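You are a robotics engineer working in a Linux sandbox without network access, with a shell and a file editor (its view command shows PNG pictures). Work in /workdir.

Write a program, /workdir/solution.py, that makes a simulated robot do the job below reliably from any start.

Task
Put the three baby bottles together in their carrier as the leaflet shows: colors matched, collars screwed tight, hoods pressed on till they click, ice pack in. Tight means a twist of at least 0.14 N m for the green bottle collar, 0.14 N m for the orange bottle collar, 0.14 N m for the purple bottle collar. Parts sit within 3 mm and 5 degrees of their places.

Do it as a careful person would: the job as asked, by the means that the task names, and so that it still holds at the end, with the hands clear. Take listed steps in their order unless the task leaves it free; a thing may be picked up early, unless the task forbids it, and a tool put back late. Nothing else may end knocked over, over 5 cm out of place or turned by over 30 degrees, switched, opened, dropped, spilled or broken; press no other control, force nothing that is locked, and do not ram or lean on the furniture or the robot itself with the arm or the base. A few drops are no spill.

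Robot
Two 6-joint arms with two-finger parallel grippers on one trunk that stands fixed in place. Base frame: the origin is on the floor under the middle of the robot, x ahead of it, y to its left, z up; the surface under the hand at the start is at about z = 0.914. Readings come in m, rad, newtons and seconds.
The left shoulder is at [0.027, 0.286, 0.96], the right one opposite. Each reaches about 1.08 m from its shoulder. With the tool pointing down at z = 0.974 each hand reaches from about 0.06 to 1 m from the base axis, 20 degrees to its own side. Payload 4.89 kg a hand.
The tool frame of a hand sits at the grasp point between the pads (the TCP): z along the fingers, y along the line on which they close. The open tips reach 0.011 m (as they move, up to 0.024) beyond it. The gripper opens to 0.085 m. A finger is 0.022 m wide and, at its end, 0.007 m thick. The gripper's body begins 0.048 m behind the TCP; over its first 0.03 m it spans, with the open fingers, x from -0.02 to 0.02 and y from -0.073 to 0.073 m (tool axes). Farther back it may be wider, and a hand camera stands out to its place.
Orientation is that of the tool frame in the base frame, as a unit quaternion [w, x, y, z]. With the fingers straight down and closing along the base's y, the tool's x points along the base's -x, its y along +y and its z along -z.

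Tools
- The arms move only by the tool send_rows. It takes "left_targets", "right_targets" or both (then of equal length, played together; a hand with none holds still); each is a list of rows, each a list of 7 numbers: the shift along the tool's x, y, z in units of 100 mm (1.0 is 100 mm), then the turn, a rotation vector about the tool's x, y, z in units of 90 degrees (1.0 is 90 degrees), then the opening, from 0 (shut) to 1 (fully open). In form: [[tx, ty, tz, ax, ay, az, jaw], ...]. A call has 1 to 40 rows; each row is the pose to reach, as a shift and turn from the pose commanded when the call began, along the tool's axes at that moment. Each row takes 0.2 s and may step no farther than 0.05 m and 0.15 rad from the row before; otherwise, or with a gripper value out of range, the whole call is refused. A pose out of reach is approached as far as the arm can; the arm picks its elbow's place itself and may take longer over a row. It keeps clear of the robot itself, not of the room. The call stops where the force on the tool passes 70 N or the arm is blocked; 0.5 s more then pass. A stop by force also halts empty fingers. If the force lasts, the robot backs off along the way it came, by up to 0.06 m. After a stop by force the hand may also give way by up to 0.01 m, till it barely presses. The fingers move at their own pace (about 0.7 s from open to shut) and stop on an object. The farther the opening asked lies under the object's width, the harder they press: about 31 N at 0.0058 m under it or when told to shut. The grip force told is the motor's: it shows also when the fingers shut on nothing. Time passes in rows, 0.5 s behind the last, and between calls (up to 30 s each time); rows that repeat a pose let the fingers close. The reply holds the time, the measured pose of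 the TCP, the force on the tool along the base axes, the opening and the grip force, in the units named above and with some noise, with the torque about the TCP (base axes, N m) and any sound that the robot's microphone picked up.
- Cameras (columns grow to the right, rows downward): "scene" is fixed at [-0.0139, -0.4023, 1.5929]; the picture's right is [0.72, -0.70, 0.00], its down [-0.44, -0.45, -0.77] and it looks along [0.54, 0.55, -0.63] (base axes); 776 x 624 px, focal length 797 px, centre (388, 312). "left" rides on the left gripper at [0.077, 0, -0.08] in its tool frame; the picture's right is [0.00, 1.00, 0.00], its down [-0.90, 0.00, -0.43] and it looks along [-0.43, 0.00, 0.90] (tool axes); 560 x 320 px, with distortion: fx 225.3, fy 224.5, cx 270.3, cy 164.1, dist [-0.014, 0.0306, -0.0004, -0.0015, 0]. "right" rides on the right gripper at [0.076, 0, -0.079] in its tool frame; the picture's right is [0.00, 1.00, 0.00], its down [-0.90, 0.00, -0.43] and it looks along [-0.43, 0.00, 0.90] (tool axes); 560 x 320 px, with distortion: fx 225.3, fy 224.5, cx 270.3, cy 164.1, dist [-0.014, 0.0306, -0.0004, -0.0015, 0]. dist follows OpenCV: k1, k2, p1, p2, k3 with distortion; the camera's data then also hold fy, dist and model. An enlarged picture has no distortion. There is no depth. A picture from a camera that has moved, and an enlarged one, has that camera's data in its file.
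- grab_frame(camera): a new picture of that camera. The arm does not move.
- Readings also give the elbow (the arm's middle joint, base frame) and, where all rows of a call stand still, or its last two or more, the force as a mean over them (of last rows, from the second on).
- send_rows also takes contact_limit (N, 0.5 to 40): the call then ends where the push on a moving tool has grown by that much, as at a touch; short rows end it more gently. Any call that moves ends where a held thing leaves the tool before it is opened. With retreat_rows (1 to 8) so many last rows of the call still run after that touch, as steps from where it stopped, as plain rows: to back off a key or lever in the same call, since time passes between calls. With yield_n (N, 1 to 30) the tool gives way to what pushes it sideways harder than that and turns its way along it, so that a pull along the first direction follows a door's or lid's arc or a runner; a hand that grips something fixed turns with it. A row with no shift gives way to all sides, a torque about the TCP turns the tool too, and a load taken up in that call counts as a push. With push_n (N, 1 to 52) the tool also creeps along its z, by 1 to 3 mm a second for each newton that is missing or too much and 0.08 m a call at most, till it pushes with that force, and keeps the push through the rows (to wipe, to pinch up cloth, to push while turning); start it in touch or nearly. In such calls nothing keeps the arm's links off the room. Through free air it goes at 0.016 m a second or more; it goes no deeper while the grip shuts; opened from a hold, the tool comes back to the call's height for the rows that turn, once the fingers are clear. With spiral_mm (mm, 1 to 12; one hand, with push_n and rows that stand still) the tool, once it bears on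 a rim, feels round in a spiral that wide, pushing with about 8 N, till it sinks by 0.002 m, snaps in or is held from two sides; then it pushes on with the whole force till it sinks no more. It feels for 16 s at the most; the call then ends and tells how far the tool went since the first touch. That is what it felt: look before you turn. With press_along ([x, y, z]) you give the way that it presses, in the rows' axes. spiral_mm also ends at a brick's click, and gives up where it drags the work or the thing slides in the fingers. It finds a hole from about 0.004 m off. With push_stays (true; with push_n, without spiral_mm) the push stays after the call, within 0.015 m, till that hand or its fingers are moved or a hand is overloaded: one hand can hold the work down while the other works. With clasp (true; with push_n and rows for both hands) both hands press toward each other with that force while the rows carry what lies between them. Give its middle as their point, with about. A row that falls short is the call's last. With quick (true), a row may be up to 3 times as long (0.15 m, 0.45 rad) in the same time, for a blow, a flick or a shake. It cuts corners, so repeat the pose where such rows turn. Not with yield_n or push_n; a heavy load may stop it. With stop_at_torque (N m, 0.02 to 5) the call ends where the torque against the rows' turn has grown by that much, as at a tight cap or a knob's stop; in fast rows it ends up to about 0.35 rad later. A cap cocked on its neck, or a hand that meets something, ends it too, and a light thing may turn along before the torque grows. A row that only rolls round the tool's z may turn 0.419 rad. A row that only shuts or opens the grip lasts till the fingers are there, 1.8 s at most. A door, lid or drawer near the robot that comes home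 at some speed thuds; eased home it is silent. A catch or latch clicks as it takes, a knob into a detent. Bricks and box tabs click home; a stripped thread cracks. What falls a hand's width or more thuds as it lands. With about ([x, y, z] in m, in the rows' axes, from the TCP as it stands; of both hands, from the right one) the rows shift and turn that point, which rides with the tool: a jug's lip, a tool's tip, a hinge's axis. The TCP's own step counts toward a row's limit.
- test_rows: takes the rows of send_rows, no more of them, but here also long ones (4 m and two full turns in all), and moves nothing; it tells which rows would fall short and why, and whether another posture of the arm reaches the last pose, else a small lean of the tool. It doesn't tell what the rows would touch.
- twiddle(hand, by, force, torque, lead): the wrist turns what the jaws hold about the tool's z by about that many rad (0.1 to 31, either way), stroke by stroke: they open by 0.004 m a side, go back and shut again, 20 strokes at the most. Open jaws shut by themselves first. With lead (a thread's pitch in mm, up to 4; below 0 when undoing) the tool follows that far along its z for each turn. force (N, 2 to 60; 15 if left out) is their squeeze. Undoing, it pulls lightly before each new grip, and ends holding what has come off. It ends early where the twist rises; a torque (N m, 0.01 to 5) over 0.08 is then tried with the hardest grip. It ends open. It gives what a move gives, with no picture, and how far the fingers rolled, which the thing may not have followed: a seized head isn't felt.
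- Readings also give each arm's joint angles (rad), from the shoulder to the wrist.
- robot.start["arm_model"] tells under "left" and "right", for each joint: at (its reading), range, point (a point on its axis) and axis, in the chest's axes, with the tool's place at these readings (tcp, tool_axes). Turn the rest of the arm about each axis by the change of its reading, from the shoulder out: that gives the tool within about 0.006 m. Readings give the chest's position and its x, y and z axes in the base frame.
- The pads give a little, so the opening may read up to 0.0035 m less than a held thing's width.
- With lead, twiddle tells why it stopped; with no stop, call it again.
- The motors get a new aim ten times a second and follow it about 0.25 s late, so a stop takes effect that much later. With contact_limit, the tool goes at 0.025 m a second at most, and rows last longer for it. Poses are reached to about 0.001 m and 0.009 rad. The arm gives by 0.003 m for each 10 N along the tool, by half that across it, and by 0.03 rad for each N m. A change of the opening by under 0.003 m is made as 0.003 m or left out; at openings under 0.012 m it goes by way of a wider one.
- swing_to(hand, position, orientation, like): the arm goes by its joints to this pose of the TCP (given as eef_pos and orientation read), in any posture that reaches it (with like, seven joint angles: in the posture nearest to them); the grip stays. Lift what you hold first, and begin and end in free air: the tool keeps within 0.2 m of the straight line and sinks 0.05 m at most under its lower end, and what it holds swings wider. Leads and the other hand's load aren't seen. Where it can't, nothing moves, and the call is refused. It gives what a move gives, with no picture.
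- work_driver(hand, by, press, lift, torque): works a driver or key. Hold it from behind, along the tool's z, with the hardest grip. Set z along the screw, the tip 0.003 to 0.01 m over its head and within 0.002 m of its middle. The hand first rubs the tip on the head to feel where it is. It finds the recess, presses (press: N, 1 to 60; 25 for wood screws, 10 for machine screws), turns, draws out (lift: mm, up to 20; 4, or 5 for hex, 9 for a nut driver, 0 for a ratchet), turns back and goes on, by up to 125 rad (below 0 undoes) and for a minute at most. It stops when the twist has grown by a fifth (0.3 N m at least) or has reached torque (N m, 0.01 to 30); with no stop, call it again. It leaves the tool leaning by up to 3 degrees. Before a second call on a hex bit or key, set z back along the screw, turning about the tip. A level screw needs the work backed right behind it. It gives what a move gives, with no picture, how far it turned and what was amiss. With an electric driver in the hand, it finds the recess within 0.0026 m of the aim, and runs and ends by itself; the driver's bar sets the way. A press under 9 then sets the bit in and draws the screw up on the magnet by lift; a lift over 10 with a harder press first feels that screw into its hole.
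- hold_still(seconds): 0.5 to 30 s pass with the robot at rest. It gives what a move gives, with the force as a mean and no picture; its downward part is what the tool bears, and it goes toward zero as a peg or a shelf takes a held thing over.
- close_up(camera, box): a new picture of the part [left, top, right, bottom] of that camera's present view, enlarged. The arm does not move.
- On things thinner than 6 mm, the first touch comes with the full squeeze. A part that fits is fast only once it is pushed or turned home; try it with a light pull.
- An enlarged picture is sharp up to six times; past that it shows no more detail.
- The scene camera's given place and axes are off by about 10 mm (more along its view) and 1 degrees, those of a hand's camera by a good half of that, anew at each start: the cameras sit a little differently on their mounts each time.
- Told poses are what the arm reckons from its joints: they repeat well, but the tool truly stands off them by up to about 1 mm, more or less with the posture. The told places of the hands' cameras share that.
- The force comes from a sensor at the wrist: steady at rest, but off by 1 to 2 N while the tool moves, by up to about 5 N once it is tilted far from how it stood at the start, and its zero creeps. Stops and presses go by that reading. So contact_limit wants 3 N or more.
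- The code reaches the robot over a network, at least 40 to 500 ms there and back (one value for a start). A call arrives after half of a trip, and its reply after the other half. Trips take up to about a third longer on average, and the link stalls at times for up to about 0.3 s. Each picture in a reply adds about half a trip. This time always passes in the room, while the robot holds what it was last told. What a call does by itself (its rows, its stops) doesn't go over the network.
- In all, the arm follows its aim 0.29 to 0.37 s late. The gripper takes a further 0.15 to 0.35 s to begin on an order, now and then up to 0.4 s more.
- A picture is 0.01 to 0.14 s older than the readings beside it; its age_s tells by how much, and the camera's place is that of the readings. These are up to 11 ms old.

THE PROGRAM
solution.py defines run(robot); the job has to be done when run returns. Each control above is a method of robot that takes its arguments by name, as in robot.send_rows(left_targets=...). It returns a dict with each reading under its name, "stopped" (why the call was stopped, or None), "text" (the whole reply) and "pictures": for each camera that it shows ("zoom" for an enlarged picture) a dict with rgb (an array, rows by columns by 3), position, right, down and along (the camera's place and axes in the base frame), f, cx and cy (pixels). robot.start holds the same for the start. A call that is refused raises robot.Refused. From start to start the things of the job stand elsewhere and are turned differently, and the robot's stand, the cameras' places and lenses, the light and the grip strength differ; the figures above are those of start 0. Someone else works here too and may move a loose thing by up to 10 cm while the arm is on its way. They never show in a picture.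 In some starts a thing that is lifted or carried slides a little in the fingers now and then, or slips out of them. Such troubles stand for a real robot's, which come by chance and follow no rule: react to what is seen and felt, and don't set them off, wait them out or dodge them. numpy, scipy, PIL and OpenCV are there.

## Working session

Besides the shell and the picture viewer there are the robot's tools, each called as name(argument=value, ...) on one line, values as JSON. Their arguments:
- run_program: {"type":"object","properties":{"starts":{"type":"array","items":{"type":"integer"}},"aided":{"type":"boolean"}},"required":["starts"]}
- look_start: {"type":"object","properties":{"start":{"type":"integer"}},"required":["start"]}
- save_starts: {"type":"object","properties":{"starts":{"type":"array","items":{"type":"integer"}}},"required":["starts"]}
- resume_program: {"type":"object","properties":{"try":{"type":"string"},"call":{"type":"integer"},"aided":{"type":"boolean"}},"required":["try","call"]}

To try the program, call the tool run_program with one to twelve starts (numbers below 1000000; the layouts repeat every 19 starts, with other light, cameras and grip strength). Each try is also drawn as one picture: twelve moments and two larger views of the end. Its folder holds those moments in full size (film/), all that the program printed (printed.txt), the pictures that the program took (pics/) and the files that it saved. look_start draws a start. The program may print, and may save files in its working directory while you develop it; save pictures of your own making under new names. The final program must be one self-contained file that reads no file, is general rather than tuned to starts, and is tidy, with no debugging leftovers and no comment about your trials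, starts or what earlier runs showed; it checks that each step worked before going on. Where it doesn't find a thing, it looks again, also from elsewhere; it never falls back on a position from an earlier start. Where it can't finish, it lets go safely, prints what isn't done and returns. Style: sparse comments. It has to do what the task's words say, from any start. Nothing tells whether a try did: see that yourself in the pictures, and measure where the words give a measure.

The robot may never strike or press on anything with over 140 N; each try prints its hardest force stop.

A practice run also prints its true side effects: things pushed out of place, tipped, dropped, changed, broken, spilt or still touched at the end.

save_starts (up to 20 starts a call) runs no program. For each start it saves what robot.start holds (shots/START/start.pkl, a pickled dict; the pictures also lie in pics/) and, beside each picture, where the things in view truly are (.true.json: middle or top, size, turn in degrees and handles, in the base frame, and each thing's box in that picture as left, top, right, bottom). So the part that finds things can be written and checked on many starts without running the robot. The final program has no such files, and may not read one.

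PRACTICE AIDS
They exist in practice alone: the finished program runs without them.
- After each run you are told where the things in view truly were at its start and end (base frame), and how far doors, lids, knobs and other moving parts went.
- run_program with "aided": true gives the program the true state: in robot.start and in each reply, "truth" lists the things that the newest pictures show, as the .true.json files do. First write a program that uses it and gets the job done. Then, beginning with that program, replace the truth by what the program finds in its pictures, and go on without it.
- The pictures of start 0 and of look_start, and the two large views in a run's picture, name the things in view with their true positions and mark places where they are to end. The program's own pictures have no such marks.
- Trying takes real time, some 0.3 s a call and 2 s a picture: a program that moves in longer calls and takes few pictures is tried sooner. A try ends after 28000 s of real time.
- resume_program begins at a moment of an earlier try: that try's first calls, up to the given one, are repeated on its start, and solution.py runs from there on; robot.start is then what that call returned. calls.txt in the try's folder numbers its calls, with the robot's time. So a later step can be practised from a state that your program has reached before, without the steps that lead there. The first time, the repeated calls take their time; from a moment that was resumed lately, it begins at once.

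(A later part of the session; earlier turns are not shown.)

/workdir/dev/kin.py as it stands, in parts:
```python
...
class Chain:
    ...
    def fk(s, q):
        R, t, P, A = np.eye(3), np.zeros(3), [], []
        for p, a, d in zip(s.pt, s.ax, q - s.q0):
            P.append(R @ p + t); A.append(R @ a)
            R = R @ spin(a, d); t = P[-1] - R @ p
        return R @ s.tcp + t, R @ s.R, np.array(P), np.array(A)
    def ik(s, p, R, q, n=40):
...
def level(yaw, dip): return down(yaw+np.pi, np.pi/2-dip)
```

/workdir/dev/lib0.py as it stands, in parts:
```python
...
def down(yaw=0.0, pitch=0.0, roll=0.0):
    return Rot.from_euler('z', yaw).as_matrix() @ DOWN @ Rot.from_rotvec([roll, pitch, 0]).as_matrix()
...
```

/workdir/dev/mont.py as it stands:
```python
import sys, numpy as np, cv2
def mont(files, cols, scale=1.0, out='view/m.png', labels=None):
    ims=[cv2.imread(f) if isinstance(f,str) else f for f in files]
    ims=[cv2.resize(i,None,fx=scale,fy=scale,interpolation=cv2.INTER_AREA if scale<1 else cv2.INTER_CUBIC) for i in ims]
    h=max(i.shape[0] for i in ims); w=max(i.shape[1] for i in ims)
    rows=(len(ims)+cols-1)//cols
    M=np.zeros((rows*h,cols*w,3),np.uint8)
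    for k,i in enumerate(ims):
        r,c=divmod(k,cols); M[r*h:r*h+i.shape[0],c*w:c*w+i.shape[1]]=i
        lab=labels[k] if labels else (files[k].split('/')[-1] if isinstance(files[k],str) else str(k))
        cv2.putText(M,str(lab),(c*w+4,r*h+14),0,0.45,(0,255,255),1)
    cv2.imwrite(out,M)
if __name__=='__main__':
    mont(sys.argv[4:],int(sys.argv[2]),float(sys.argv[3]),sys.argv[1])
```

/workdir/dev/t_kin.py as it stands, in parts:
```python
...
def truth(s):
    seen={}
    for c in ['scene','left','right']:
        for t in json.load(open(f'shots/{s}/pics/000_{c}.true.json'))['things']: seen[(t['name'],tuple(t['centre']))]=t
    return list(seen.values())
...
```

View /workdir/view/m.png

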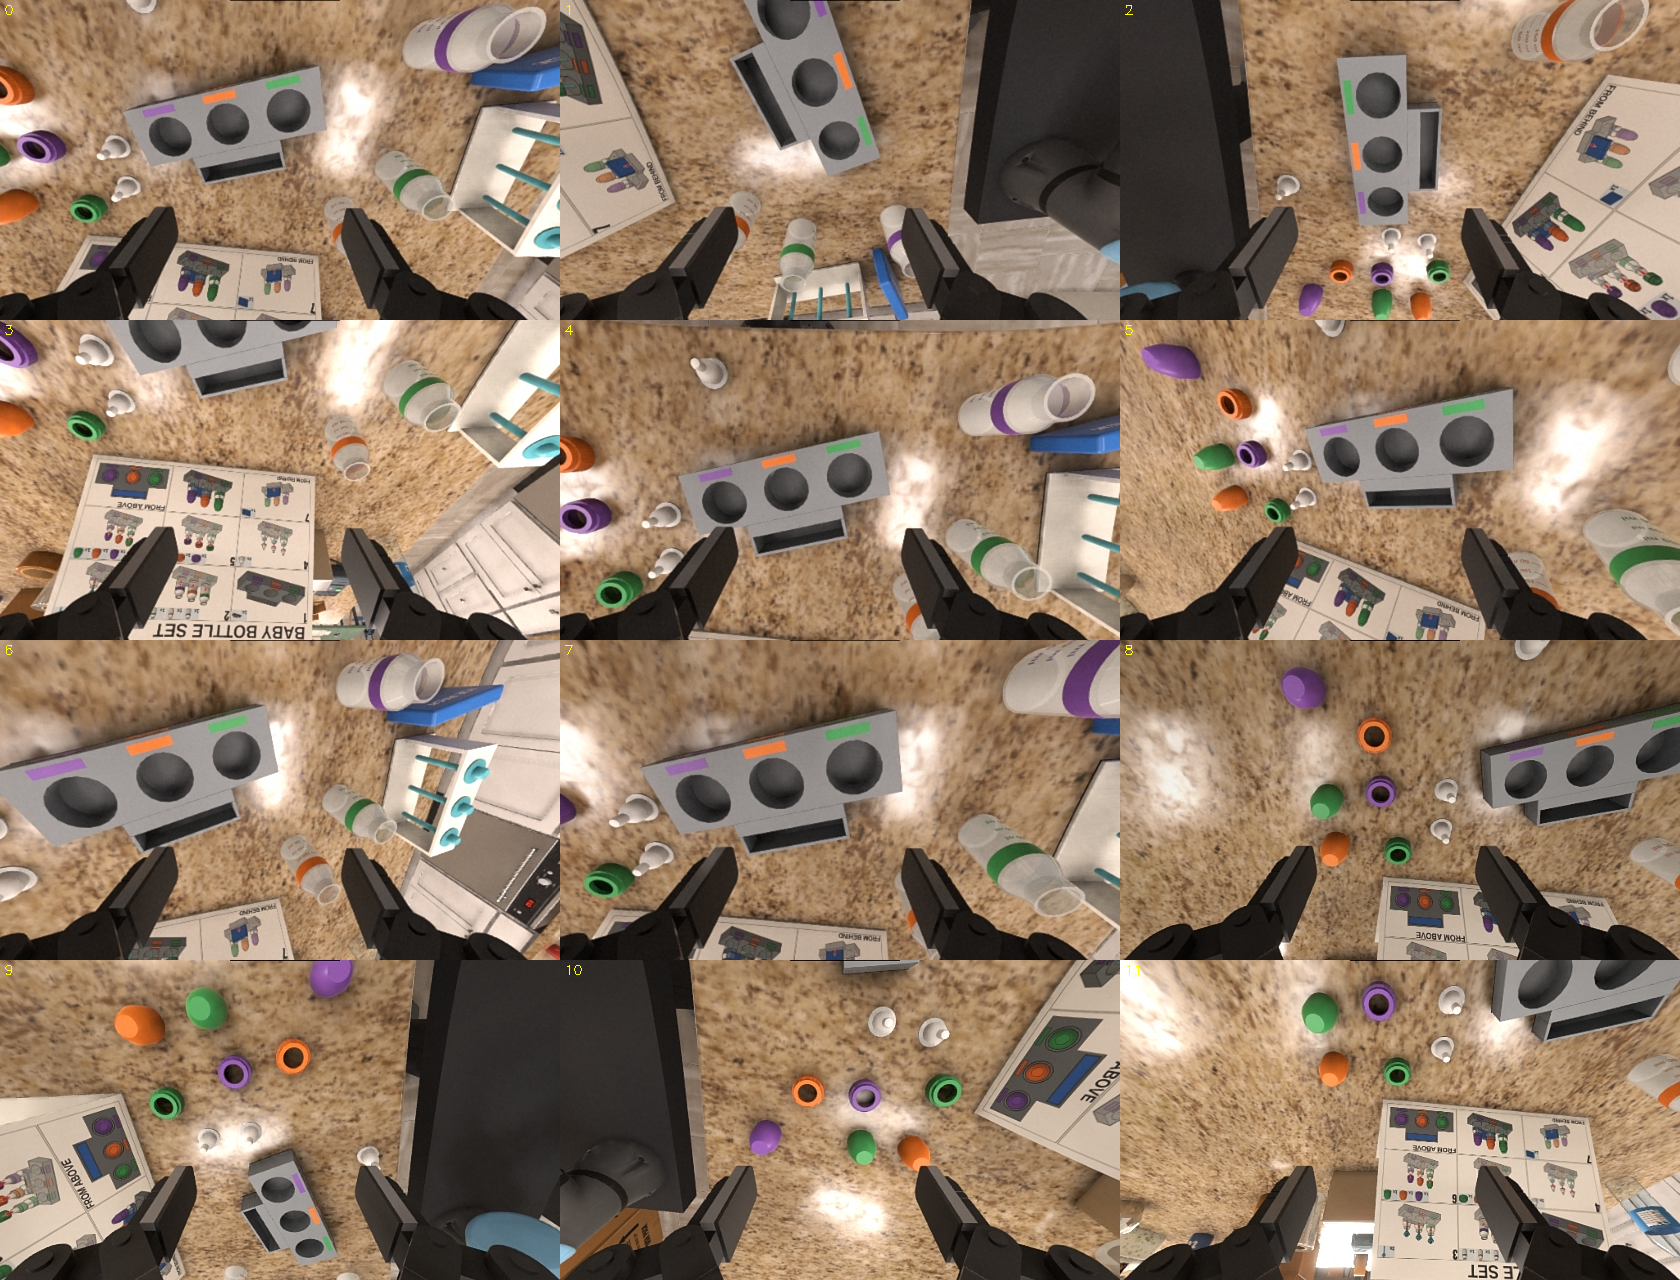

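```bash
cd /workdir; cat > dev/t_reach.py <<'E'
import sys; sys.path.insert(0,'dev')
from t_kin import *
st=pickle.load(open('shots/0/start.pkl','rb')); K=Chain(st,'right')
print(K.lim.T, K.q0); print(K.fk(K.q0)[2]); print(K.fk(K.q0)[3]); print(K.tcp)
print([k for k in st]); print({k:v for k,v in st['pictures']['left'].items() if k!='rgb'})
for z in (.94,1.0,1.05,1.075,1.11,1.14,1.2,1.25):
    out=[]
    for lean in (0,.1,.2,.3):
        q=K.q0; best=0
        for r in np.arange(.45,1.1,.005):
            q=K.ik(np.array([.027+r,-.286,z]),down(0,-lean),q)
            if q is None or q[2]<0.2: break
            best=r
        out.append(best)
    print(z,np.array(out))
for s in range(19):
    st=pickle.load(open(f'shots/{s}/start.pkl','rb')); T=truth(s)
    car=[t for t in T if 'carrier' in t['name']][0]; cy=np.radians(car['yaw']); ex=np.array([np.cos(cy),np.sin(cy),0]); ey=np.array([-ex[1],ex[0],0])
    W=[np.array(car['centre'])+ex*0.078*k-ey*0.016 for k in (-1,0,1)]
    S={h:Chain(st,h).pt[1,:2] for h in ('left','right')}
    d=lambda h,p:round(float(np.linalg.norm(np.array(p)[:2]-S[h])),2)
    g=lambda n:[t['centre'] for t in T if n in t['name']]
    print(s,st['chest position'],car['centre'][2],car['yaw'],'R wells',[d('right',w) for w in W],'L gc',[d('left',p) for p in g('green bottle collar')],'gh',[d('left',p) for p in g('green bottle hood')],'nip',[d('left',p) for p in g('nipple')],'vent',[d('left',p) for p in g('vent')])
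E
python dev/t_reach.py
```

```text
[[-2.97 -1.66  0.03 -1.15 -2.97 -3.05]
 [ 2.97  1.95  2.86  4.76  2.97  3.05]] [ 0.23 -0.15  1.48  1.32  1.57  0.23]
[[ 0.06 -0.42  0.96]
 [ 0.03 -0.29  0.96]
 [-0.   -0.43  1.38]
 [ 0.37 -0.34  1.48]
 [ 0.34 -0.22  1.48]
 [ 0.43 -0.19  1.38]]
[[ 0.    0.    1.  ]
 [-0.23  0.97  0.  ]
 [-0.23  0.97  0.  ]
 [ 0.23 -0.97  0.  ]
 [-0.97 -0.23  0.  ]
 [-0.    0.   -1.  ]]
[ 0.43 -0.19  1.23]
['stopped', 'text', 't', 'left_eef_pos', 'left_orientation', 'left_ft_force', 'left_wrist_torque', 'left_finger_gap', 'left_grasp_force', 'left_joint angles', 'left_elbow', 'right_eef_pos', 'right_orientation', 'right_ft_force', 'right_wrist_torque', 'right_finger_gap', 'right_grasp_force', 'right_joint angles', 'right_elbow', 'chest position', 'chest axes', 'pictures', 'arm_model']
{'position': array([0.36, 0.19, 1.31]), 'right': array([-0.,  1., -0.]), 'down': array([0.9 , 0.  , 0.43]), 'along': array([ 0.43, -0.  , -0.9 ]), 'f': 225.3, 'cx': 270.3, 'cy': 164.1, 'fy': 224.5, 'dist': array([-0.01,  0.03, -0.  , -0.  ,  0.  ]), 'model': 'radial', 'age_s': 0.016}
0.94 [0.92 0.94 0.97 0.99]
1.0 [0.9  0.92 0.95 0.98]
1.05 [0.88 0.9  0.93 0.96]
1.075 [0.86 0.89 0.92 0.95]
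1.11 [0.85 0.87 0.9  0.93]
1.14 [0.83 0.86 0.89 0.92]
1.2 [0.79 0.82 0.85 0.88]
1.25 [0.75 0.78 0.81 0.85]
0 [-0.0, 0.0001, 0.9599] 0.932 -64.0 R wells [0.7, 0.67, 0.65] L gc [0.67] gh [0.67] nip [0.5, 0.58, 0.65] vent [0.51, 0.56, 0.61]
1 [0.0, 0.0, 0.96] 0.932 -84.0 R wells [0.72, 0.67, 0.62] L gc [0.68] gh [0.68] nip [0.48, 0.57, 0.6] vent [0.57, 0.62, 0.68]
2 [-0.0001, -0.0, 0.96] 0.932 -79.0 R wells [0.69, 0.64, 0.6] L gc [0.67] gh [0.66] nip [0.32, 0.56, 0.65] vent [0.51, 0.54, 0.58]
3 [0.0001, 0.0, 0.9602] 0.932 -112.0 R wells [0.75, 0.68, 0.61] L gc [0.73] gh [0.7] nip [0.53, 0.61, 0.68] vent [0.63, 0.67, 0.73]
4 [-0.0002, -0.0001, 0.96] 0.932 -83.0 R wells [0.73, 0.68, 0.63] L gc [0.72] gh [0.66] nip [0.5, 0.54, 0.65] vent [0.49, 0.54, 0.6]
5 [0.0001, -0.0001, 0.9601] 0.932 -73.0 R wells [0.7, 0.66, 0.63] L gc [0.69] gh [0.67] nip [0.51, 0.57, 0.69] vent [0.54, 0.59, 0.64]
6 [0.0, 0.0001, 0.96] 0.932 -76.0 R wells [0.72, 0.68, 0.65] L gc [0.66] gh [0.64] nip [0.53, 0.56, 0.65] vent [0.56, 0.61, 0.67]
7 [-0.0001, -0.0002, 0.9601] 0.932 -96.0 R wells [0.73, 0.67, 0.62] L gc [0.73] gh [0.7] nip [0.51, 0.61, 0.66] vent [0.56, 0.62, 0.67]
8 [0.0001, 0.0001, 0.9601] 0.932 -77.0 R wells [0.66, 0.61, 0.57] L gc [0.7] gh [0.69] nip [0.38, 0.57, 0.63] vent [0.52, 0.57, 0.62]
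9 [-0.0001, -0.0, 0.9601] 0.932 -111.0 R wells [0.73, 0.66, 0.59] L gc [0.68] gh [0.65] nip [0.34, 0.51, 0.6] vent [0.63, 0.66, 0.7]
10 [-0.0, 0.0, 0.96] 0.932 -107.0 R wells [0.7, 0.63, 0.56] L gc [0.69] gh [0.69] nip [0.5, 0.58, 0.67] vent [0.58, 0.63, 0.68]
11 [0.0, -0.0002, 0.96] 0.932 -94.0 R wells [0.72, 0.66, 0.6] L gc [0.71] gh [0.71] nip [0.45, 0.56, 0.65] vent [0.49, 0.54, 0.6]
12 [0.0, -0.0, 0.96] 0.932 -80.0 R wells [0.77, 0.72, 0.68] L gc [0.72] gh [0.69] nip [0.47, 0.59, 0.63] vent [0.52, 0.57, 0.62]
13 [0.0, 0.0, 0.9601] 0.932 -105.0 R wells [0.74, 0.68, 0.61] L gc [0.73] gh [0.7] nip [0.5, 0.62, 0.61] vent [0.52, 0.57, 0.62]
14 [-0.0002, -0.0, 0.9601] 0.932 -74.0 R wells [0.71, 0.67, 0.64] L gc [0.69] gh [0.63] nip [0.34, 0.45, 0.63] vent [0.58, 0.63, 0.68]
15 [0.0, 0.0, 0.96] 0.932 -113.0 R wells [0.71, 0.64, 0.57] L gc [0.69] gh [0.68] nip [0.5, 0.54, 0.65] vent [0.62, 0.67, 0.71]
16 [0.0001, 0.0002, 0.96] 0.932 -91.0 R wells [0.74, 0.68, 0.63] L gc [0.66] gh [0.65] nip [0.39, 0.49, 0.69] vent [0.51, 0.55, 0.6]
17 [-0.0, -0.0, 0.9599] 0.932 -78.0 R wells [0.68, 0.63, 0.59] L gc [0.69] gh [0.67] nip [0.51, 0.61, 0.66] vent [0.53, 0.58, 0.63]
18 [0.0, 0.0002, 0.96] 0.932 -80.0 R wells [0.72, 0.68, 0.63] L gc [0.7] gh [0.7] nip [0.36, 0.6, 0.64] vent [0.64, 0.68, 0.71]
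```

```bash
cd /workdir; cat dev/e5.py dev/e6.py; cat runs/011_start8/printed.txt | cut -c1-260 | head -70; python -c "
import json
print(json.dumps(json.load(open('shots/3/pics/000_scene.true.json')))[:2500])"
```

```text
def run(robot):
    b=Bot(robot); rad=np.radians; b.last=b.call('hold_still',seconds=0.5); b.jaw['right']=0
    st=pickle.load(open('/workdir/shots/8/start.pkl','rb')) if 'arm_model' not in robot.start else robot.start
    K=Chain(st,'left')
    def tr(): 
        b.snap('right'); print('   ',[(t['name'][:8]+t['name'][-3:],t['centre'],t['yaw'],t['tilt']) for t in b.truth if (abs(t['centre'][1]-0.076)<0.01 and 'purple' in t['name']) or 'carrier' in t['name']])
    p0=b.pose('right')[0]; yaw=rad(13)
    b.grip('right',0.056)
    R=level(yaw,0.1); z=R[:,2]; C=np.r_[p0[:2],0.98]
    p=C-0.12*z+[0,0,0.13]
    q=K.ik(p,R,[0.4,0.0,2.2,0.6,-2,0]); print(q)
    x,y,zz,w=Rot.from_matrix(R).as_quat()
    b.call('swing_to',hand='left',position=p.tolist(),orientation=[w,x,y,zz],like=np.insert(q,2,0).tolist()); b.show('swung','left'); print(b.last['left_joint angles'])
    b.snap('left'); b.snap('scene')
    b.move('left',C-0.10*z+[0,0,0.02],R,gap=0.062,step=0.025); b.show('pre','left'); b.snap('left'); b.zoom('scene',C+[-0.05,0,0.05],0.15)
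    b.move('left',C-0.06*z,R,step=0.02,hold=1); b.show('pre','left'); b.snap('left')
    b.move('left',C-0.008*z,R,step=0.01,contact_limit=8); b.show('in','left'); b.snap('left'); b.snap('right'); b.zoom('scene',C+[-0.05,0,0.05],0.15)
    b.grip('left',0); b.show('hold','left'); tr()
    for a in (1.0,-1.0,1.6,-1.6):
        r=b.call('test_rows',right_targets=[[0,0,0,0,0,a/(np.pi/2),0.66]]); print(a,r['text'])
    b.save()
    b.grip('right',0); b.show('shut','right'); tr()
    r=b.call('twiddle',hand='right',by=14,force=20,torque=0.2,lead=3); b.show('tw','right'); b.show('tw','left'); tr(); b.snap('left')
    b.save()
def run(robot):
    b=Bot(robot); rad=np.radians; b.last=b.call('hold_still',seconds=0.5); b.jaw['left']=0
    def tr(n='collar'): 
        b.snap('right'); print('   ',[(t['name'][:8]+t['name'][-3:],t['centre'],t['yaw'],t['tilt']) for t in b.truth if (abs(t['centre'][1]-0.076)<0.01 and 'purple' in t['name']) or 'carrier' in t['name']])
    def st(tag):
        r=b.last; R=b.pose('right')[1]
        print(tag,'t',r['t'],'yaw',round(np.degrees(np.arctan2(-R[1,0],-R[0,0])),2),'q6',r['right_joint angles'][6],'TR',r['right_wrist_torque'],'TL',r['left_wrist_torque'],r['right_finger_gap'],(r['stopped'] or '')[:50],[l for l in r['text'].split('\n') if 'sound' in l or 'heard' in l])
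    p0=b.pose('right')[0]
    def turn(a,n,**k):
        b.call('send_rows',right_targets=[[0,0,0,0,0,a*i/n/(np.pi/2),0] for i in range(1,n+1)],**k); st(f'turn {a} {k}')
    b.move('right',p0,down(rad(60))); b.grip('right',0); st('shut'); tr()
    for t in (0.08,0.14,0.2,0.2):
        turn(0.4,20,stop_at_torque=t); b.call('hold_still',seconds=1); st('  rest')
    tr()
    for t in (0.1,0.15):
        turn(-0.2,10,stop_at_torque=t); b.call('hold_still',seconds=1); st('  rest')
    tr()
    r=b.call('twiddle',hand='right',by=3,force=20,torque=0.22,lead=3); print(r['text'][-300:]); print([k for k in r if k not in robot.start]); st('tw'); tr()
    b.move('right',p0,down(rad(60))); b.grip('right',0); st('shut')
    for t in (0.14,0.2,0.25,0.3,0.4):
        turn(0.2,10,stop_at_torque=t); b.call('hold_still',seconds=1); st('  rest')
    tr()
    b.grip('right',0.06); b.grip('left',0.062)
    b.rel('right',[0,0,0.09]); R=b.pose('left')[1]; b.rel('left',-0.07*R[:,2]); b.rel('left',[0,0,0.03]-0.03*R[:,2])
    b.move('right',[0.45,-0.1,1.14],down())
    b.zoom('left',[0.503,0.076,1.02],0.065,'side'); b.zoom('left',[0.485,0.152,1.02],0.065,'side')
    h='right'; c=[0.393,-0.208]
    b.move(h,[*c,1.1],gap=0.06); b.move(h,[*c,0.98]); b.move(h,[*c,0.939],step=0.02,hold=1); b.grip(h,0); b.show('hood',h); b.snap(h,'held hood')
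    b.move(h,[*c,1.14]); b.move(h,[0.503,0.0758,1.12],down(rad(13)),hold=1); b.zoom('left',[0.503,0.076,1.08],0.065,'side')
    b.move(h,[0.503,0.0758,1.08],hold=1); b.move(h,[0.503,0.0758,1.055],step=0.004,contact_limit=5); b.show('hood down',h); tr()
    b.grip(h,0.06); b.rel(h,[0,0,0.055]); b.grip(h,0); tr();  b.zoom('left',[0.503,0.076,1.05],0.04,'side')
    b.rel(h,[0,0,-0.02],step=0.004,contact_limit=4); b.show('touch',h)
    for f in (8,14,20,26,32,40,50):
        b.call('send_rows',right_targets=[[0,0,0,0,0,0,0]]*6,push_n=f); b.show(f'push {f}',h)
    b.rel(h,[0,0,0.04]); tr(); b.zoom('left',[0.503,0.076,1.05],0.04,'side')
    b.save()
shut t 310.1 yaw 59.9 q6 -0.407 TR [-0.06, 0.01, -0.01] TL [-0.05, -0.12, -0.25] 0.044  []
    [('bottle cier', [0.501, 0.156, 0.932], -77.0, 0), ('purple ttle', [0.503, 0.075, 0.975], -54.0, 0), ('purple blar', [0.503, 0.075, 1.032], 138.0, 0)]
turn 0.4 {'stop_at_torque': 0.08} t 316.9 yaw 36.98 q6 -0.007 TR [-0.04, -0.03, 0.04] TL [-0.05, -0.16, -0.27] 0.044  []
  rest t 318.6 yaw 36.98 q6 -0.007 TR [-0.07, -0.01, 0.03] TL [-0.05, -0.16, -0.32] 0.044  []
turn 0.4 {'stop_at_torque': 0.14} t 323.4 yaw 15.51 q6 0.368 TR [-0.05, -0.09, 0.04] TL [-0.04, -0.14, -0.37] 0.044  []
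  rest t 325.1 yaw 15.51 q6 0.368 TR [-0.09, -0.1, 0.03] TL [-0.04, -0.12, -0.26] 0.044  []
turn 0.4 {'stop_at_torque': 0.2} t 326.5 yaw 15.51 q6 0.368 TR [-0.03, -0.07, 0.03] TL [-0.07, -0.14, -0.42] 0.044  []
  rest t 328.2 yaw 15.51 q6 0.368 TR [-0.03, -0.02, 0.04] TL [-0.05, -0.17, -0.28] 0.044  []
turn 0.4 {'stop_at_torque': 0.2} t 329.7 yaw 15.51 q6 0.368 TR [-0.06, -0.06, 0.04] TL [-0.06, -0.15, -0.38] 0.044  []
  rest t 331.6 yaw 15.51 q6 0.368 TR [-0.11, -0.09, 0.01] TL [-0.01, -0.11, -0.31] 0.044  []
    [('bottle cier', [0.501, 0.156, 0.932], -77.0, 0), ('purple ttle', [0.503, 0.075, 0.975], -54.0, 0), ('purple blar', [0.503, 0.075, 1.031], 94.0, 0)]
turn -0.2 {'stop_at_torque': 0.1} t 334.7 yaw 26.6 q6 0.175 TR [-0.12, -0.02, -0.01] TL [-0.03, -0.21, -0.26] 0.044  []
  rest t 336.4 yaw 26.6 q6 0.175 TR [-0.17, -0.04, -0.01] TL [-0.03, -0.18, -0.26] 0.044  []
turn -0.2 {'stop_at_torque': 0.15} t 339.2 yaw 38.28 q6 -0.031 TR [-0.2, -0.06, -0.02] TL [-0.04, -0.16, -0.27] 0.044  []
  rest t 340.9 yaw 38.28 q6 -0.031 TR [-0.15, -0.1, -0.02] TL [-0.05, -0.1, -0.25] 0.044  []
    [('bottle cier', [0.501, 0.156, 0.932], -77.0, 0), ('purple ttle', [0.503, 0.075, 0.975], -54.0, 0), ('purple blar', [0.503, 0.075, 1.031], 116.0, 0)]
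, 0.0]
right_finger_gap: 0.0653
right_grasp_force: 0.1
right_joint angles: [0.639, 0.391, 0.0, 1.353, 1.752, 1.571, -0.178]
right_elbow: [0.1861, -0.3181, 1.3528]
chest position: [0.0001, 0.0001, 0.9601]
chest axes: [[1.0, 0.0, 0.0], [0.0, 1.0, 0.0], [0.0, 0.0, 1.0]]
fingers rolled: 3.002
strokes: 3
[]
tw t 366.6 yaw 46.67 q6 -0.178 TR [-0.12, -0.08, 0.0] TL [-0.05, -0.14, -0.27] 0.0653  []
    [('bottle cier', [0.501, 0.156, 0.932], -77.0, 0), ('purple ttle', [0.503, 0.075, 0.975], -54.0, 0), ('purple blar', [0.503, 0.075, 1.03], -55.0, 0)]
shut t 370.2 yaw 60.0 q6 -0.41 TR [-0.06, -0.45, -0.03] TL [0.04, -0.1, -0.23] 0.0445  []
turn 0.2 {'stop_at_torque': 0.14} t 373.0 yaw 48.41 q6 -0.206 TR [-0.04, 0.03, 0.05] TL [-0.07, -0.29, -0.31] 0.0445  []
  rest t 374.7 yaw 48.41 q6 -0.206 TR [-0.07, 0.05, 0.01] TL [-0.06, -0.36, -0.33] 0.0445  []
turn 0.2 {'stop_at_torque': 0.2} t 376.3 yaw 45.18 q6 -0.15 TR [-0.02, -0.17, -0.24] TL [0.03, -0.34, -0.08] 0.044 stopped in row 5 (right hand): the torque grew by  []
  rest t 378.0 yaw 45.28 q6 -0.152 TR [-0.02, -0.19, -0.23] TL [0.04, -0.3, -0.12] 0.044  []
turn 0.2 {'stop_at_torque': 0.25} t 380.0 yaw 42.31 q6 -0.099 TR [-0.05, -0.11, 0.0] TL [0.01, -0.35, -0.27] 0.0435 stopped in row 5 (right hand): the torque grew by  []
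  rest t 381.7 yaw 42.31 q6 -0.099 TR [-0.01, -0.12, -0.01] TL [0.01, -0.32, -0.29] 0.0435  []
turn 0.2 {'stop_at_torque': 0.3} t 382.9 yaw 41.22 q6 -0.082 TR [-0.02, -0.11, -0.02] TL [0.04, -0.38, -0.3] 0.0435 stopped in row 3 (right hand): the torque grew by  []
  rest t 384.6 yaw 41.22 q6 -0.082 TR [-0.05, -0.12, -0.05] TL [0.02, -0.36, -0.24] 0.0435  []
turn 0.2 {'stop_at_torque': 0.4} t 386.1 yaw 39.88 q6 -0.059 TR [-0.02, -0.08, -0.01] TL [-0.03, -0.31, -0.39] 0.0435 stopped in row 4 (right hand): the torque grew by  []
  rest t 387.7 yaw 39.88 q6 -0.059 TR [0.0, -0.07, -0.04] TL [-0.01, -0.31, -0.34] 0.0435  []
    [('bottle cier', [0.501, 0.156, 0.932], -77.0, 0), ('purple ttle', [0.502, 0.075, 0.975], -57.0, 0), ('purple blar', [0.502, 0.075, 1.03], -66.0, 0)]
hood t 405.6 right [0.3933, -0.208, 0.9395] [0.001, 0.001, 1.0, 0.0] F [-0.19, 0.52, 0.9] T [-0.1, -0.03, 0.0] gap 0.0415 23.3 None []
hood down t 414.4 right [0.503, 0.0758, 1.0614] [0.0, -0.113, 0.994, 0.0] F [-0.3, 0.4, 2.9] T [-0.08, -0.09, 0.01] gap 0.0447 23.7 stopped in row 7 (right hand): the force on the tool changed by as much as was asked; the commanded pose now lies on the row's l
    [('bottle cier', [0.501, 0.156, 0.932], -77.0, 0), ('purple ttle', [0.503, 0.076, 0.975], -57.0, 0), ('purple blar', [0.503, 0.076, 1.03], -66.0, 0)]
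    [('bottle cier', [0.501, 0.156, 0.932], -77.0, 0), ('purple ttle', [0.503, 0.076, 0.975], -57.0, 0), ('purple blar', [0.503, 0.076, 1.03], -66.0, 0)]
touch t 421.9 right [0.5029, 0.0761, 1.1062] [0.0, -0.113, 0.994, 0.001] F [-0.5, 0.8, 1.7] T [-0.13, -0.06, 0.01] gap 0.0 14.3 stopped in row 5 (right hand): the force on the tool changed by as much as was asked; the commanded pose now lies on the row's line,
push 8 t 423.9 right [0.5029, 0.0763, 1.1059] [0.001, -0.113, 0.994, 0.001] F [-0.84, 0.98, 6.65] T [-0.15, -0.08, 0.01] gap 0.0 14.4 None []
push 14 t 426.0 right [0.503, 0.0766, 1.1055] [0.002, -0.113, 0.994, 0.002] F [-0.91, 0.87, 12.98] T [-0.14, -0.05, 0.01] gap 0.0 14.1 None []
push 20 t 428.0 right [0.503, 0.0767, 1.1053] [0.002, -0.113, 0.994, 0.002] F [-0.97, 0.81, 18.65] T [-0.15, -0.05, 0.01] gap 0.0 14.0 None []
push 26 t 430.1 right [0.5032, 0.0766, 1.105] [0.004, -0.113, 0.994, 0.003] F [-1.15, 0.78, 24.66] T [-0.16, -0.07, 0.01] gap 0.0 14.3 None []
push 32 t 432.1 right [0.5029, 0.0768, 1.104] [0.004, -0.113, 0.994, 0.003] F [-1.34, 0.13, 30.54] T [-0.17, 0.0, 0.02] gap 0.0 13.8 None ['heard: snap']
push 40 t 434.1 right [0.5028, 0.0766, 1.1039] [0.005, -0.113, 0.994, 0.004] F [-1.72, 0.1, 38.96] T [-0.21, 0.12, 0.02] gap 0.0 13.6 None []
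push 50 t 436.2 right [0.5029, 0.077, 1.1038] [0.005, -0.113, 0.994, 0.005] F [-1.97, -0.53, 48.36] T [-0.24, 0.18, 0.01] gap 0.0 13.9 None []
    [('bottle cier', [0.501, 0.156, 0.932], -77.0, 0), ('purple ttle', [0.503, 0.076, 0.975], -57.0, 0), ('purple blar', [0.503, 0.076, 1.03], -66.0, 0)]
{"time_s": 0.0, "things": [{"name": "bottle carrier", "centre": [0.506, 0.194, 0.932], "size": [0.244, 0.122, 0.036], "yaw": -112.0, "tilt": 0, "foot_top_z": [0.914, 0.95], "box": [307, 298, 527, 418]}, {"name": "green travel bottle", "centre": [0.526, 0.387, 0.969], "size": [0.052, 0.052, 0.11], "yaw": -91.0, "tilt": 0, "foot_top_z": [0.914, 1.024], "box": [241, 339, 296, 444]}, {"name": "vent tube", "centre": [0.616, 0.494, 0.977], "size": [0.035, 0.034, 0.099], "yaw": -100.0, "tilt": 0, "foot_top_z": [0.928, 1.027], "box": [106, 351, 143, 377]}, {"name": "bottle nipple", "centre": [0.453, -0.022, 0.934], "size": [0.035, 0.033, 0.041], "yaw": -117.0, "tilt": 0, "foot_top_z": [0.914, 0.955], "box": [539, 278, 567, 313]}, {"name": "orange travel bottle", "centre": [0.672, 0.367, 0.969], "size": [0.052, 0.052, 0.11], "yaw": -70.0, "tilt": 0, "foot_top_z": [0.914, 1.024], "box": [176, 276, 230, 374]}, {"name": "vent tube", "centre": [0.67, 0.484, 0.977], "size": [0.035, 0.034, 0.099], "yaw": -100.0, "tilt": 0, "foot_top_z": [0.928, 1.027], "box": [87, 324, 123, 349]}, {"name": "bottle nipple", "centre": [0.536, -0.04, 0.934], "size": [0.035, 0.033, 0.041], "yaw": -63.0, "tilt": 0, "foot_top_z": [0.914, 0.955], "box": [499, 249, 524, 282]}, {"name": "purple travel bottle", "centre": [0.444, 0.403, 0.969], "size": [0.052, 0.052, 0.11], "yaw": -125.0, "tilt": 0, "foot_top_z": [0.914, 1.024], "box": [280, 383, 337, 494]}, {"name": "vent tube", "centre": [0.725, 0.475, 0.977], "size": [0.035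, 0.034, 0.099], "yaw": -100.0, "tilt": 0, "foot_top_z": [0.928, 1.027], "box": [70, 300, 104, 323]}, {"name": "bottle nipple", "centre": [0.626, -0.027, 0.934], "size": [0.035, 0.033, 0.041], "yaw": -94.0, "tilt": 0, "foot_top_z": [0.914, 0.955], "box": [443, 229, 468, 261]}, {"name": "ice pack", "centre": [0.476, 0.522, 0.951], "size": [0.11, 0.02, 0.075], "yaw": -121.0, "tilt": 0, "foot_top_z": [0.914, 0.989], "box": [122, 454, 252, 541]}, {"name": "green bottle collar", "centre": [0.646, -0.09, 0.924], "size": [0.045, 0.045, 0.021], "yaw": -83.0, "tilt": 0, "foot_top_z": [0.914, 0.935], "box": [458, 215, 489, 242]}, {"name": "green bottle hood", "centre": [0.512, -0.217, 0.937], "size": [0.045, 0.045, 0.046], "yaw": -107.0, "tilt": 0, "foot_top_z": [0.914, 0.96], "box": [583, 204, 616, 244]}, {"name": "orange bottle collar", "centre": [0.41, -0.117, 0.924], "size": [0.045, 0.045, 0.021], "yaw": -83.0, "tilt": 0, "foot_top_z": [0.914, 0.935], "box": [604, 269, 640, 299]}, {
```

```bash
cd /workdir; cat dev/t_kin2.py; cat > dev/t_hold.py <<'E'
import sys; sys.path.insert(0,'dev')
from t_kin import *
for s in range(19):
    st=pickle.load(open(f'shots/{s}/start.pkl','rb')); T=truth(s); K=Chain(st,'left')
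    car=[t for t in T if 'carrier' in t['name']][0]; cy=np.radians(car['yaw']); ex=np.array([np.cos(cy),np.sin(cy),0]); ey=np.array([-ex[1],ex[0],0])
    W=[np.array(car['centre'])+ex*0.078*k-ey*0.016 for k in (-1,0,1)]
    ice=[t for t in T if 'ice' in t['name']][0]
    print(s,car['yaw'],'ice',ice['centre'][:2],ice['yaw'])
    for k in range(3):
        R=level(cy+np.pi/2,0.1); p=np.r_[W[k][:2],0.98]-0.008*R[:,2]
        q=K.ik(p,R,[0.4,0,2.2,0.6,-2,0]); q2=K.ik(p-0.075*R[:,2],R,q); q3=K.ik(p-0.1*R[:,2]+[0,0,.2],R,q)
        P=K.fk(q)[2]
        if k==0 or s in(0,15): print('   ',k,q,q2,q3,P[2:].ravel())
E
python dev/t_hold.py; python -c "
import sys,glob; sys.path.insert(0,'dev')
from mont import *
f=sorted(glob.glob('runs/010_start8/pics/*'));f=[x for x in f if x.endswith('png')];print(f[-12:]); mont(f[-10:],4,0.6,'view/m.png')"
```

```text
import sys; sys.path.insert(0,'dev')
from t_kin import *
for s in range(19):
    st=pickle.load(open(f'shots/{s}/start.pkl','rb')); T=truth(s); K={h:Chain(st,h) for h in ('left','right')}
    car=[t for t in T if 'carrier' in t['name']][0]; cy=np.radians(car['yaw']); ex=np.array([np.cos(cy),np.sin(cy),0]); ey=np.array([-ex[1],ex[0],0])
    W=[np.array(car['centre'])+ex*0.078*k-ey*0.016 for k in (-1,0,1)]
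    print(s,car['yaw'],end=' ')
    for k in (0,1,2):
        R=level(cy+np.pi/2,0.1); p=np.r_[W[k][:2],0.98]-0.008*R[:,2]
        q=K['left'].ik(p,R,[0.4,0.0,2.2,0.6,-2,0])
        print('|',None if q is None else q,end=' ')
    print()
0 -64.0 ice [0.398, 0.537] -93.0
    0 [ 0.55  0.12  2.24  0.6  -2.57  0.16] [ 0.77  0.13  2.22  0.48 -2.78  0.27] [ 0.85 -0.09  1.86 -0.17 -2.86  0.35] [0.1  0.39 1.38 0.34 0.24 1.1  0.27 0.13 1.1  0.34 0.19 0.99]
    1 [ 0.66  0.3   2.01  0.51 -2.68  0.2 ] [ 0.84  0.31  1.98  0.37 -2.85  0.34] [ 0.9   0.12  1.65 -0.24 -2.91  0.43] [0.15 0.34 1.37 0.38 0.16 1.1  0.3  0.06 1.1  0.38 0.12 0.99]
    2 [ 0.74  0.46  1.77  0.39 -2.75  0.24] [ 0.89  0.48  1.73  0.22 -2.89  0.4 ] [ 0.94  0.32  1.4  -0.36 -2.94  0.5 ] [ 0.2   0.29  1.34  0.43  0.08  1.1   0.34 -0.01  1.1   0.41  0.05  0.99]
1 -84.0 ice [0.467, 0.499] -93.0
    0 [ 0.2  -0.13  2.48  0.68 -1.88  0.03] [ 0.35 -0.3   2.57  0.6  -2.03  0.05] [ 0.43 -0.57  2.15 -0.11 -2.1   0.06] [0.   0.42 1.38 0.28 0.37 1.1  0.25 0.24 1.1  0.34 0.26 1.  ]
2 -79.0 ice [0.416, 0.557] -99.0
    0 [ 0.42 -0.04  2.41  0.68 -2.18  0.07] [ 0.64 -0.12  2.46  0.61 -2.39  0.11] [ 0.72 -0.39  2.06 -0.06 -2.48  0.13] [0.04 0.42 1.38 0.29 0.31 1.1  0.24 0.19 1.1  0.33 0.22 0.99]
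3 -112.0 ice [0.476, 0.522] -121.0
    0 [-0.37 -0.17  2.52  0.64 -0.82 -0.09] [-0.8  -0.5   2.68  0.35 -0.4  -0.24] [-1.18 -0.62  2.4  -1.27 -0.1  -1.49] [-0.    0.39  1.38  0.26  0.49  1.1   0.3   0.37  1.1   0.38  0.33  0.99]
4 -83.0 ice [0.374, 0.548] -87.0
    0 [ 0.28 -0.06  2.43  0.69 -1.97  0.04] [ 0.44 -0.2   2.51  0.62 -2.13  0.06] [ 0.51 -0.48  2.11 -0.07 -2.2   0.07] [0.03 0.42 1.38 0.3  0.35 1.1  0.26 0.22 1.1  0.35 0.24 0.99]
5 -73.0 ice [0.399, 0.565] -74.0
    0 [ 0.45  0.04  2.33  0.66 -2.31  0.09] [ 0.66 -0.02  2.36  0.6  -2.52  0.14] [ 0.74 -0.27  1.99 -0.05 -2.6   0.17] [0.07 0.41 1.38 0.32 0.29 1.1  0.27 0.17 1.1  0.35 0.21 0.99]
6 -76.0 ice [0.363, 0.394] -93.0
    0 [ 0.34  0.11  2.25  0.67 -2.16  0.07] [ 0.5   0.02  2.33  0.64 -2.31  0.09] [ 0.57 -0.26  1.97  0.   -2.38  0.1 ] [0.1  0.4  1.38 0.36 0.3  1.1  0.32 0.18 1.1  0.4  0.21 0.99]
7 -96.0 ice [0.377, 0.529] -69.0
    0 [ 0.07  0.    2.37  0.7  -1.53 -0.  ] [ 0.05 -0.22  2.53  0.63 -1.52 -0.01] [ 0.04 -0.54  2.14 -0.08 -1.51 -0.01] [0.06 0.41 1.39 0.33 0.39 1.1  0.32 0.27 1.1  0.41 0.26 0.99]
8 -77.0 ice [0.413, 0.518] -75.0
    0 [ 0.52  0.02  2.36  0.66 -2.31  0.09] [ 0.74 -0.04  2.38  0.6  -2.53  0.14] [ 0.82 -0.3   2.01 -0.06 -2.61  0.17] [0.06 0.41 1.39 0.3  0.28 1.1  0.24 0.17 1.1  0.32 0.19 0.99]
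9 -111.0 ice [0.517, 0.531] -89.0
    0 [-0.25 -0.07  2.44  0.67 -0.96 -0.07] [-0.53 -0.36  2.61  0.52 -0.68 -0.12] [-0.7  -0.69  2.2  -0.27 -0.51 -0.18] [0.03 0.41 1.38 0.3  0.47 1.1  0.33 0.35 1.1  0.41 0.31 0.99]
10 -107.0 ice [0.465, 0.537] -79.0
    0 [-0.16 -0.16  2.51  0.67 -1.11 -0.05] [-0.45 -0.53  2.68  0.45 -0.83 -0.09] [-0.7  -0.85  2.23 -0.37 -0.58 -0.15] [-0.01  0.4   1.38  0.27  0.45  1.1   0.29  0.32  1.1   0.37  0.29  0.99]
11 -94.0 ice [0.404, 0.56] -83.0
    0 [-0.08 -0.29  2.59  0.63 -1.43 -0.01] [-0.22 -0.7   2.73  0.35 -1.29 -0.03] [-0.63 -1.04  2.25 -0.49 -0.87 -0.08] [-0.06  0.4   1.37  0.23  0.43  1.1   0.24  0.3   1.1   0.33  0.29  0.99]
12 -80.0 ice [0.405, 0.544] -78.0
    0 [ 0.21  0.01  2.36  0.69 -1.95  0.04] [ 0.35 -0.13  2.46  0.64 -2.09  0.06] [ 0.41 -0.42  2.08 -0.03 -2.15  0.07] [0.06 0.41 1.38 0.33 0.36 1.1  0.3  0.23 1.1  0.39 0.25 0.99]
13 -105.0 ice [0.365, 0.517] -98.0
    0 [-0.12 -0.03  2.4   0.69 -1.2  -0.04] [-0.28 -0.3   2.58  0.59 -1.04 -0.06] [-0.37 -0.63  2.17 -0.15 -0.94 -0.07] [0.05 0.41 1.38 0.32 0.44 1.1  0.34 0.32 1.1  0.42 0.29 0.99]
14 -74.0 ice [0.377, 0.401] -88.0
    0 [ 0.36  0.01  2.36  0.68 -2.2   0.07] [ 0.56 -0.07  2.41  0.62 -2.4   0.11] [ 0.64 -0.34  2.03 -0.04 -2.48  0.13] [0.06 0.41 1.39 0.32 0.32 1.1  0.27 0.2  1.1  0.36 0.23 0.99]
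15 -113.0 ice [0.46, 0.535] -87.0
    0 [-0.24 -0.18  2.52  0.65 -0.93 -0.07] [-0.64 -0.55  2.69  0.38 -0.54 -0.17] [-1.06 -0.78  2.28 -0.81 -0.15 -0.73] [-0.01  0.4   1.38  0.26  0.46  1.1   0.29  0.34  1.1   0.37  0.3   0.99]
    1 [ 0.11 -0.15  2.5   0.68 -1.28 -0.03] [-0.06 -0.49  2.66  0.5  -1.11 -0.05] [-0.2  -0.79  2.22 -0.27 -0.97 -0.07] [-0.    0.42  1.38  0.27  0.39  1.1   0.26  0.26  1.1   0.34  0.23  0.99]
    2 [ 0.46 -0.05  2.42  0.7  -1.63  0.01] [ 0.48 -0.27  2.56  0.62 -1.65  0.01] [ 0.49 -0.58  2.15 -0.1  -1.66  0.01] [0.04 0.42 1.38 0.28 0.3  1.1  0.23 0.19 1.1  0.31 0.15 0.99]
16 -91.0 ice [0.394, 0.535] -103.0
    0 [ 0.06 -0.05  2.42  0.7  -1.61  0.  ] [ 0.08 -0.27  2.56  0.62 -1.63  0.01] [ 0.09 -0.58  2.16 -0.1  -1.64  0.01] [0.04 0.41 1.38 0.31 0.4  1.1  0.3  0.27 1.1  0.39 0.27 0.99]
17 -78.0 ice [0.369, 0.496] -97.0
    0 [ 0.49 -0.09  2.45  0.66 -2.26  0.08] [ 0.74 -0.14  2.47  0.59 -2.51  0.14] [ 0.84 -0.39  2.06 -0.1  -2.61  0.17] [0.02 0.43 1.38 0.27 0.3  1.1  0.21 0.19 1.1  0.29 0.22 0.99]
18 -80.0 ice [0.391, 0.525] -75.0
    0 [ 0.34 -0.13  2.49  0.67 -2.08  0.06] [ 0.56 -0.23  2.54  0.6  -2.31  0.09] [ 0.66 -0.49  2.12 -0.1  -2.4   0.11] [0.01 0.43 1.38 0.27 0.34 1.1  0.22 0.22 1.1  0.31 0.24 0.99]
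['runs/010_start8/pics/179_left.png', 'runs/010_start8/pics/180_scene.png', 'runs/010_start8/pics/182_left.png', 'runs/010_start8/pics/183_zoom.png', 'runs/010_start8/pics/185_left.png', 'runs/010_start8/pics/187_left.png', 'runs/010_start8/pics/188_right.png', 'runs/010_start8/pics/189_zoom.png', 'runs/010_start8/pics/191_right.png', 'runs/010_start8/pics/198_right.png', 'runs/010_start8/pics/201_right.png', 'runs/010_start8/pics/202_left.png']
```

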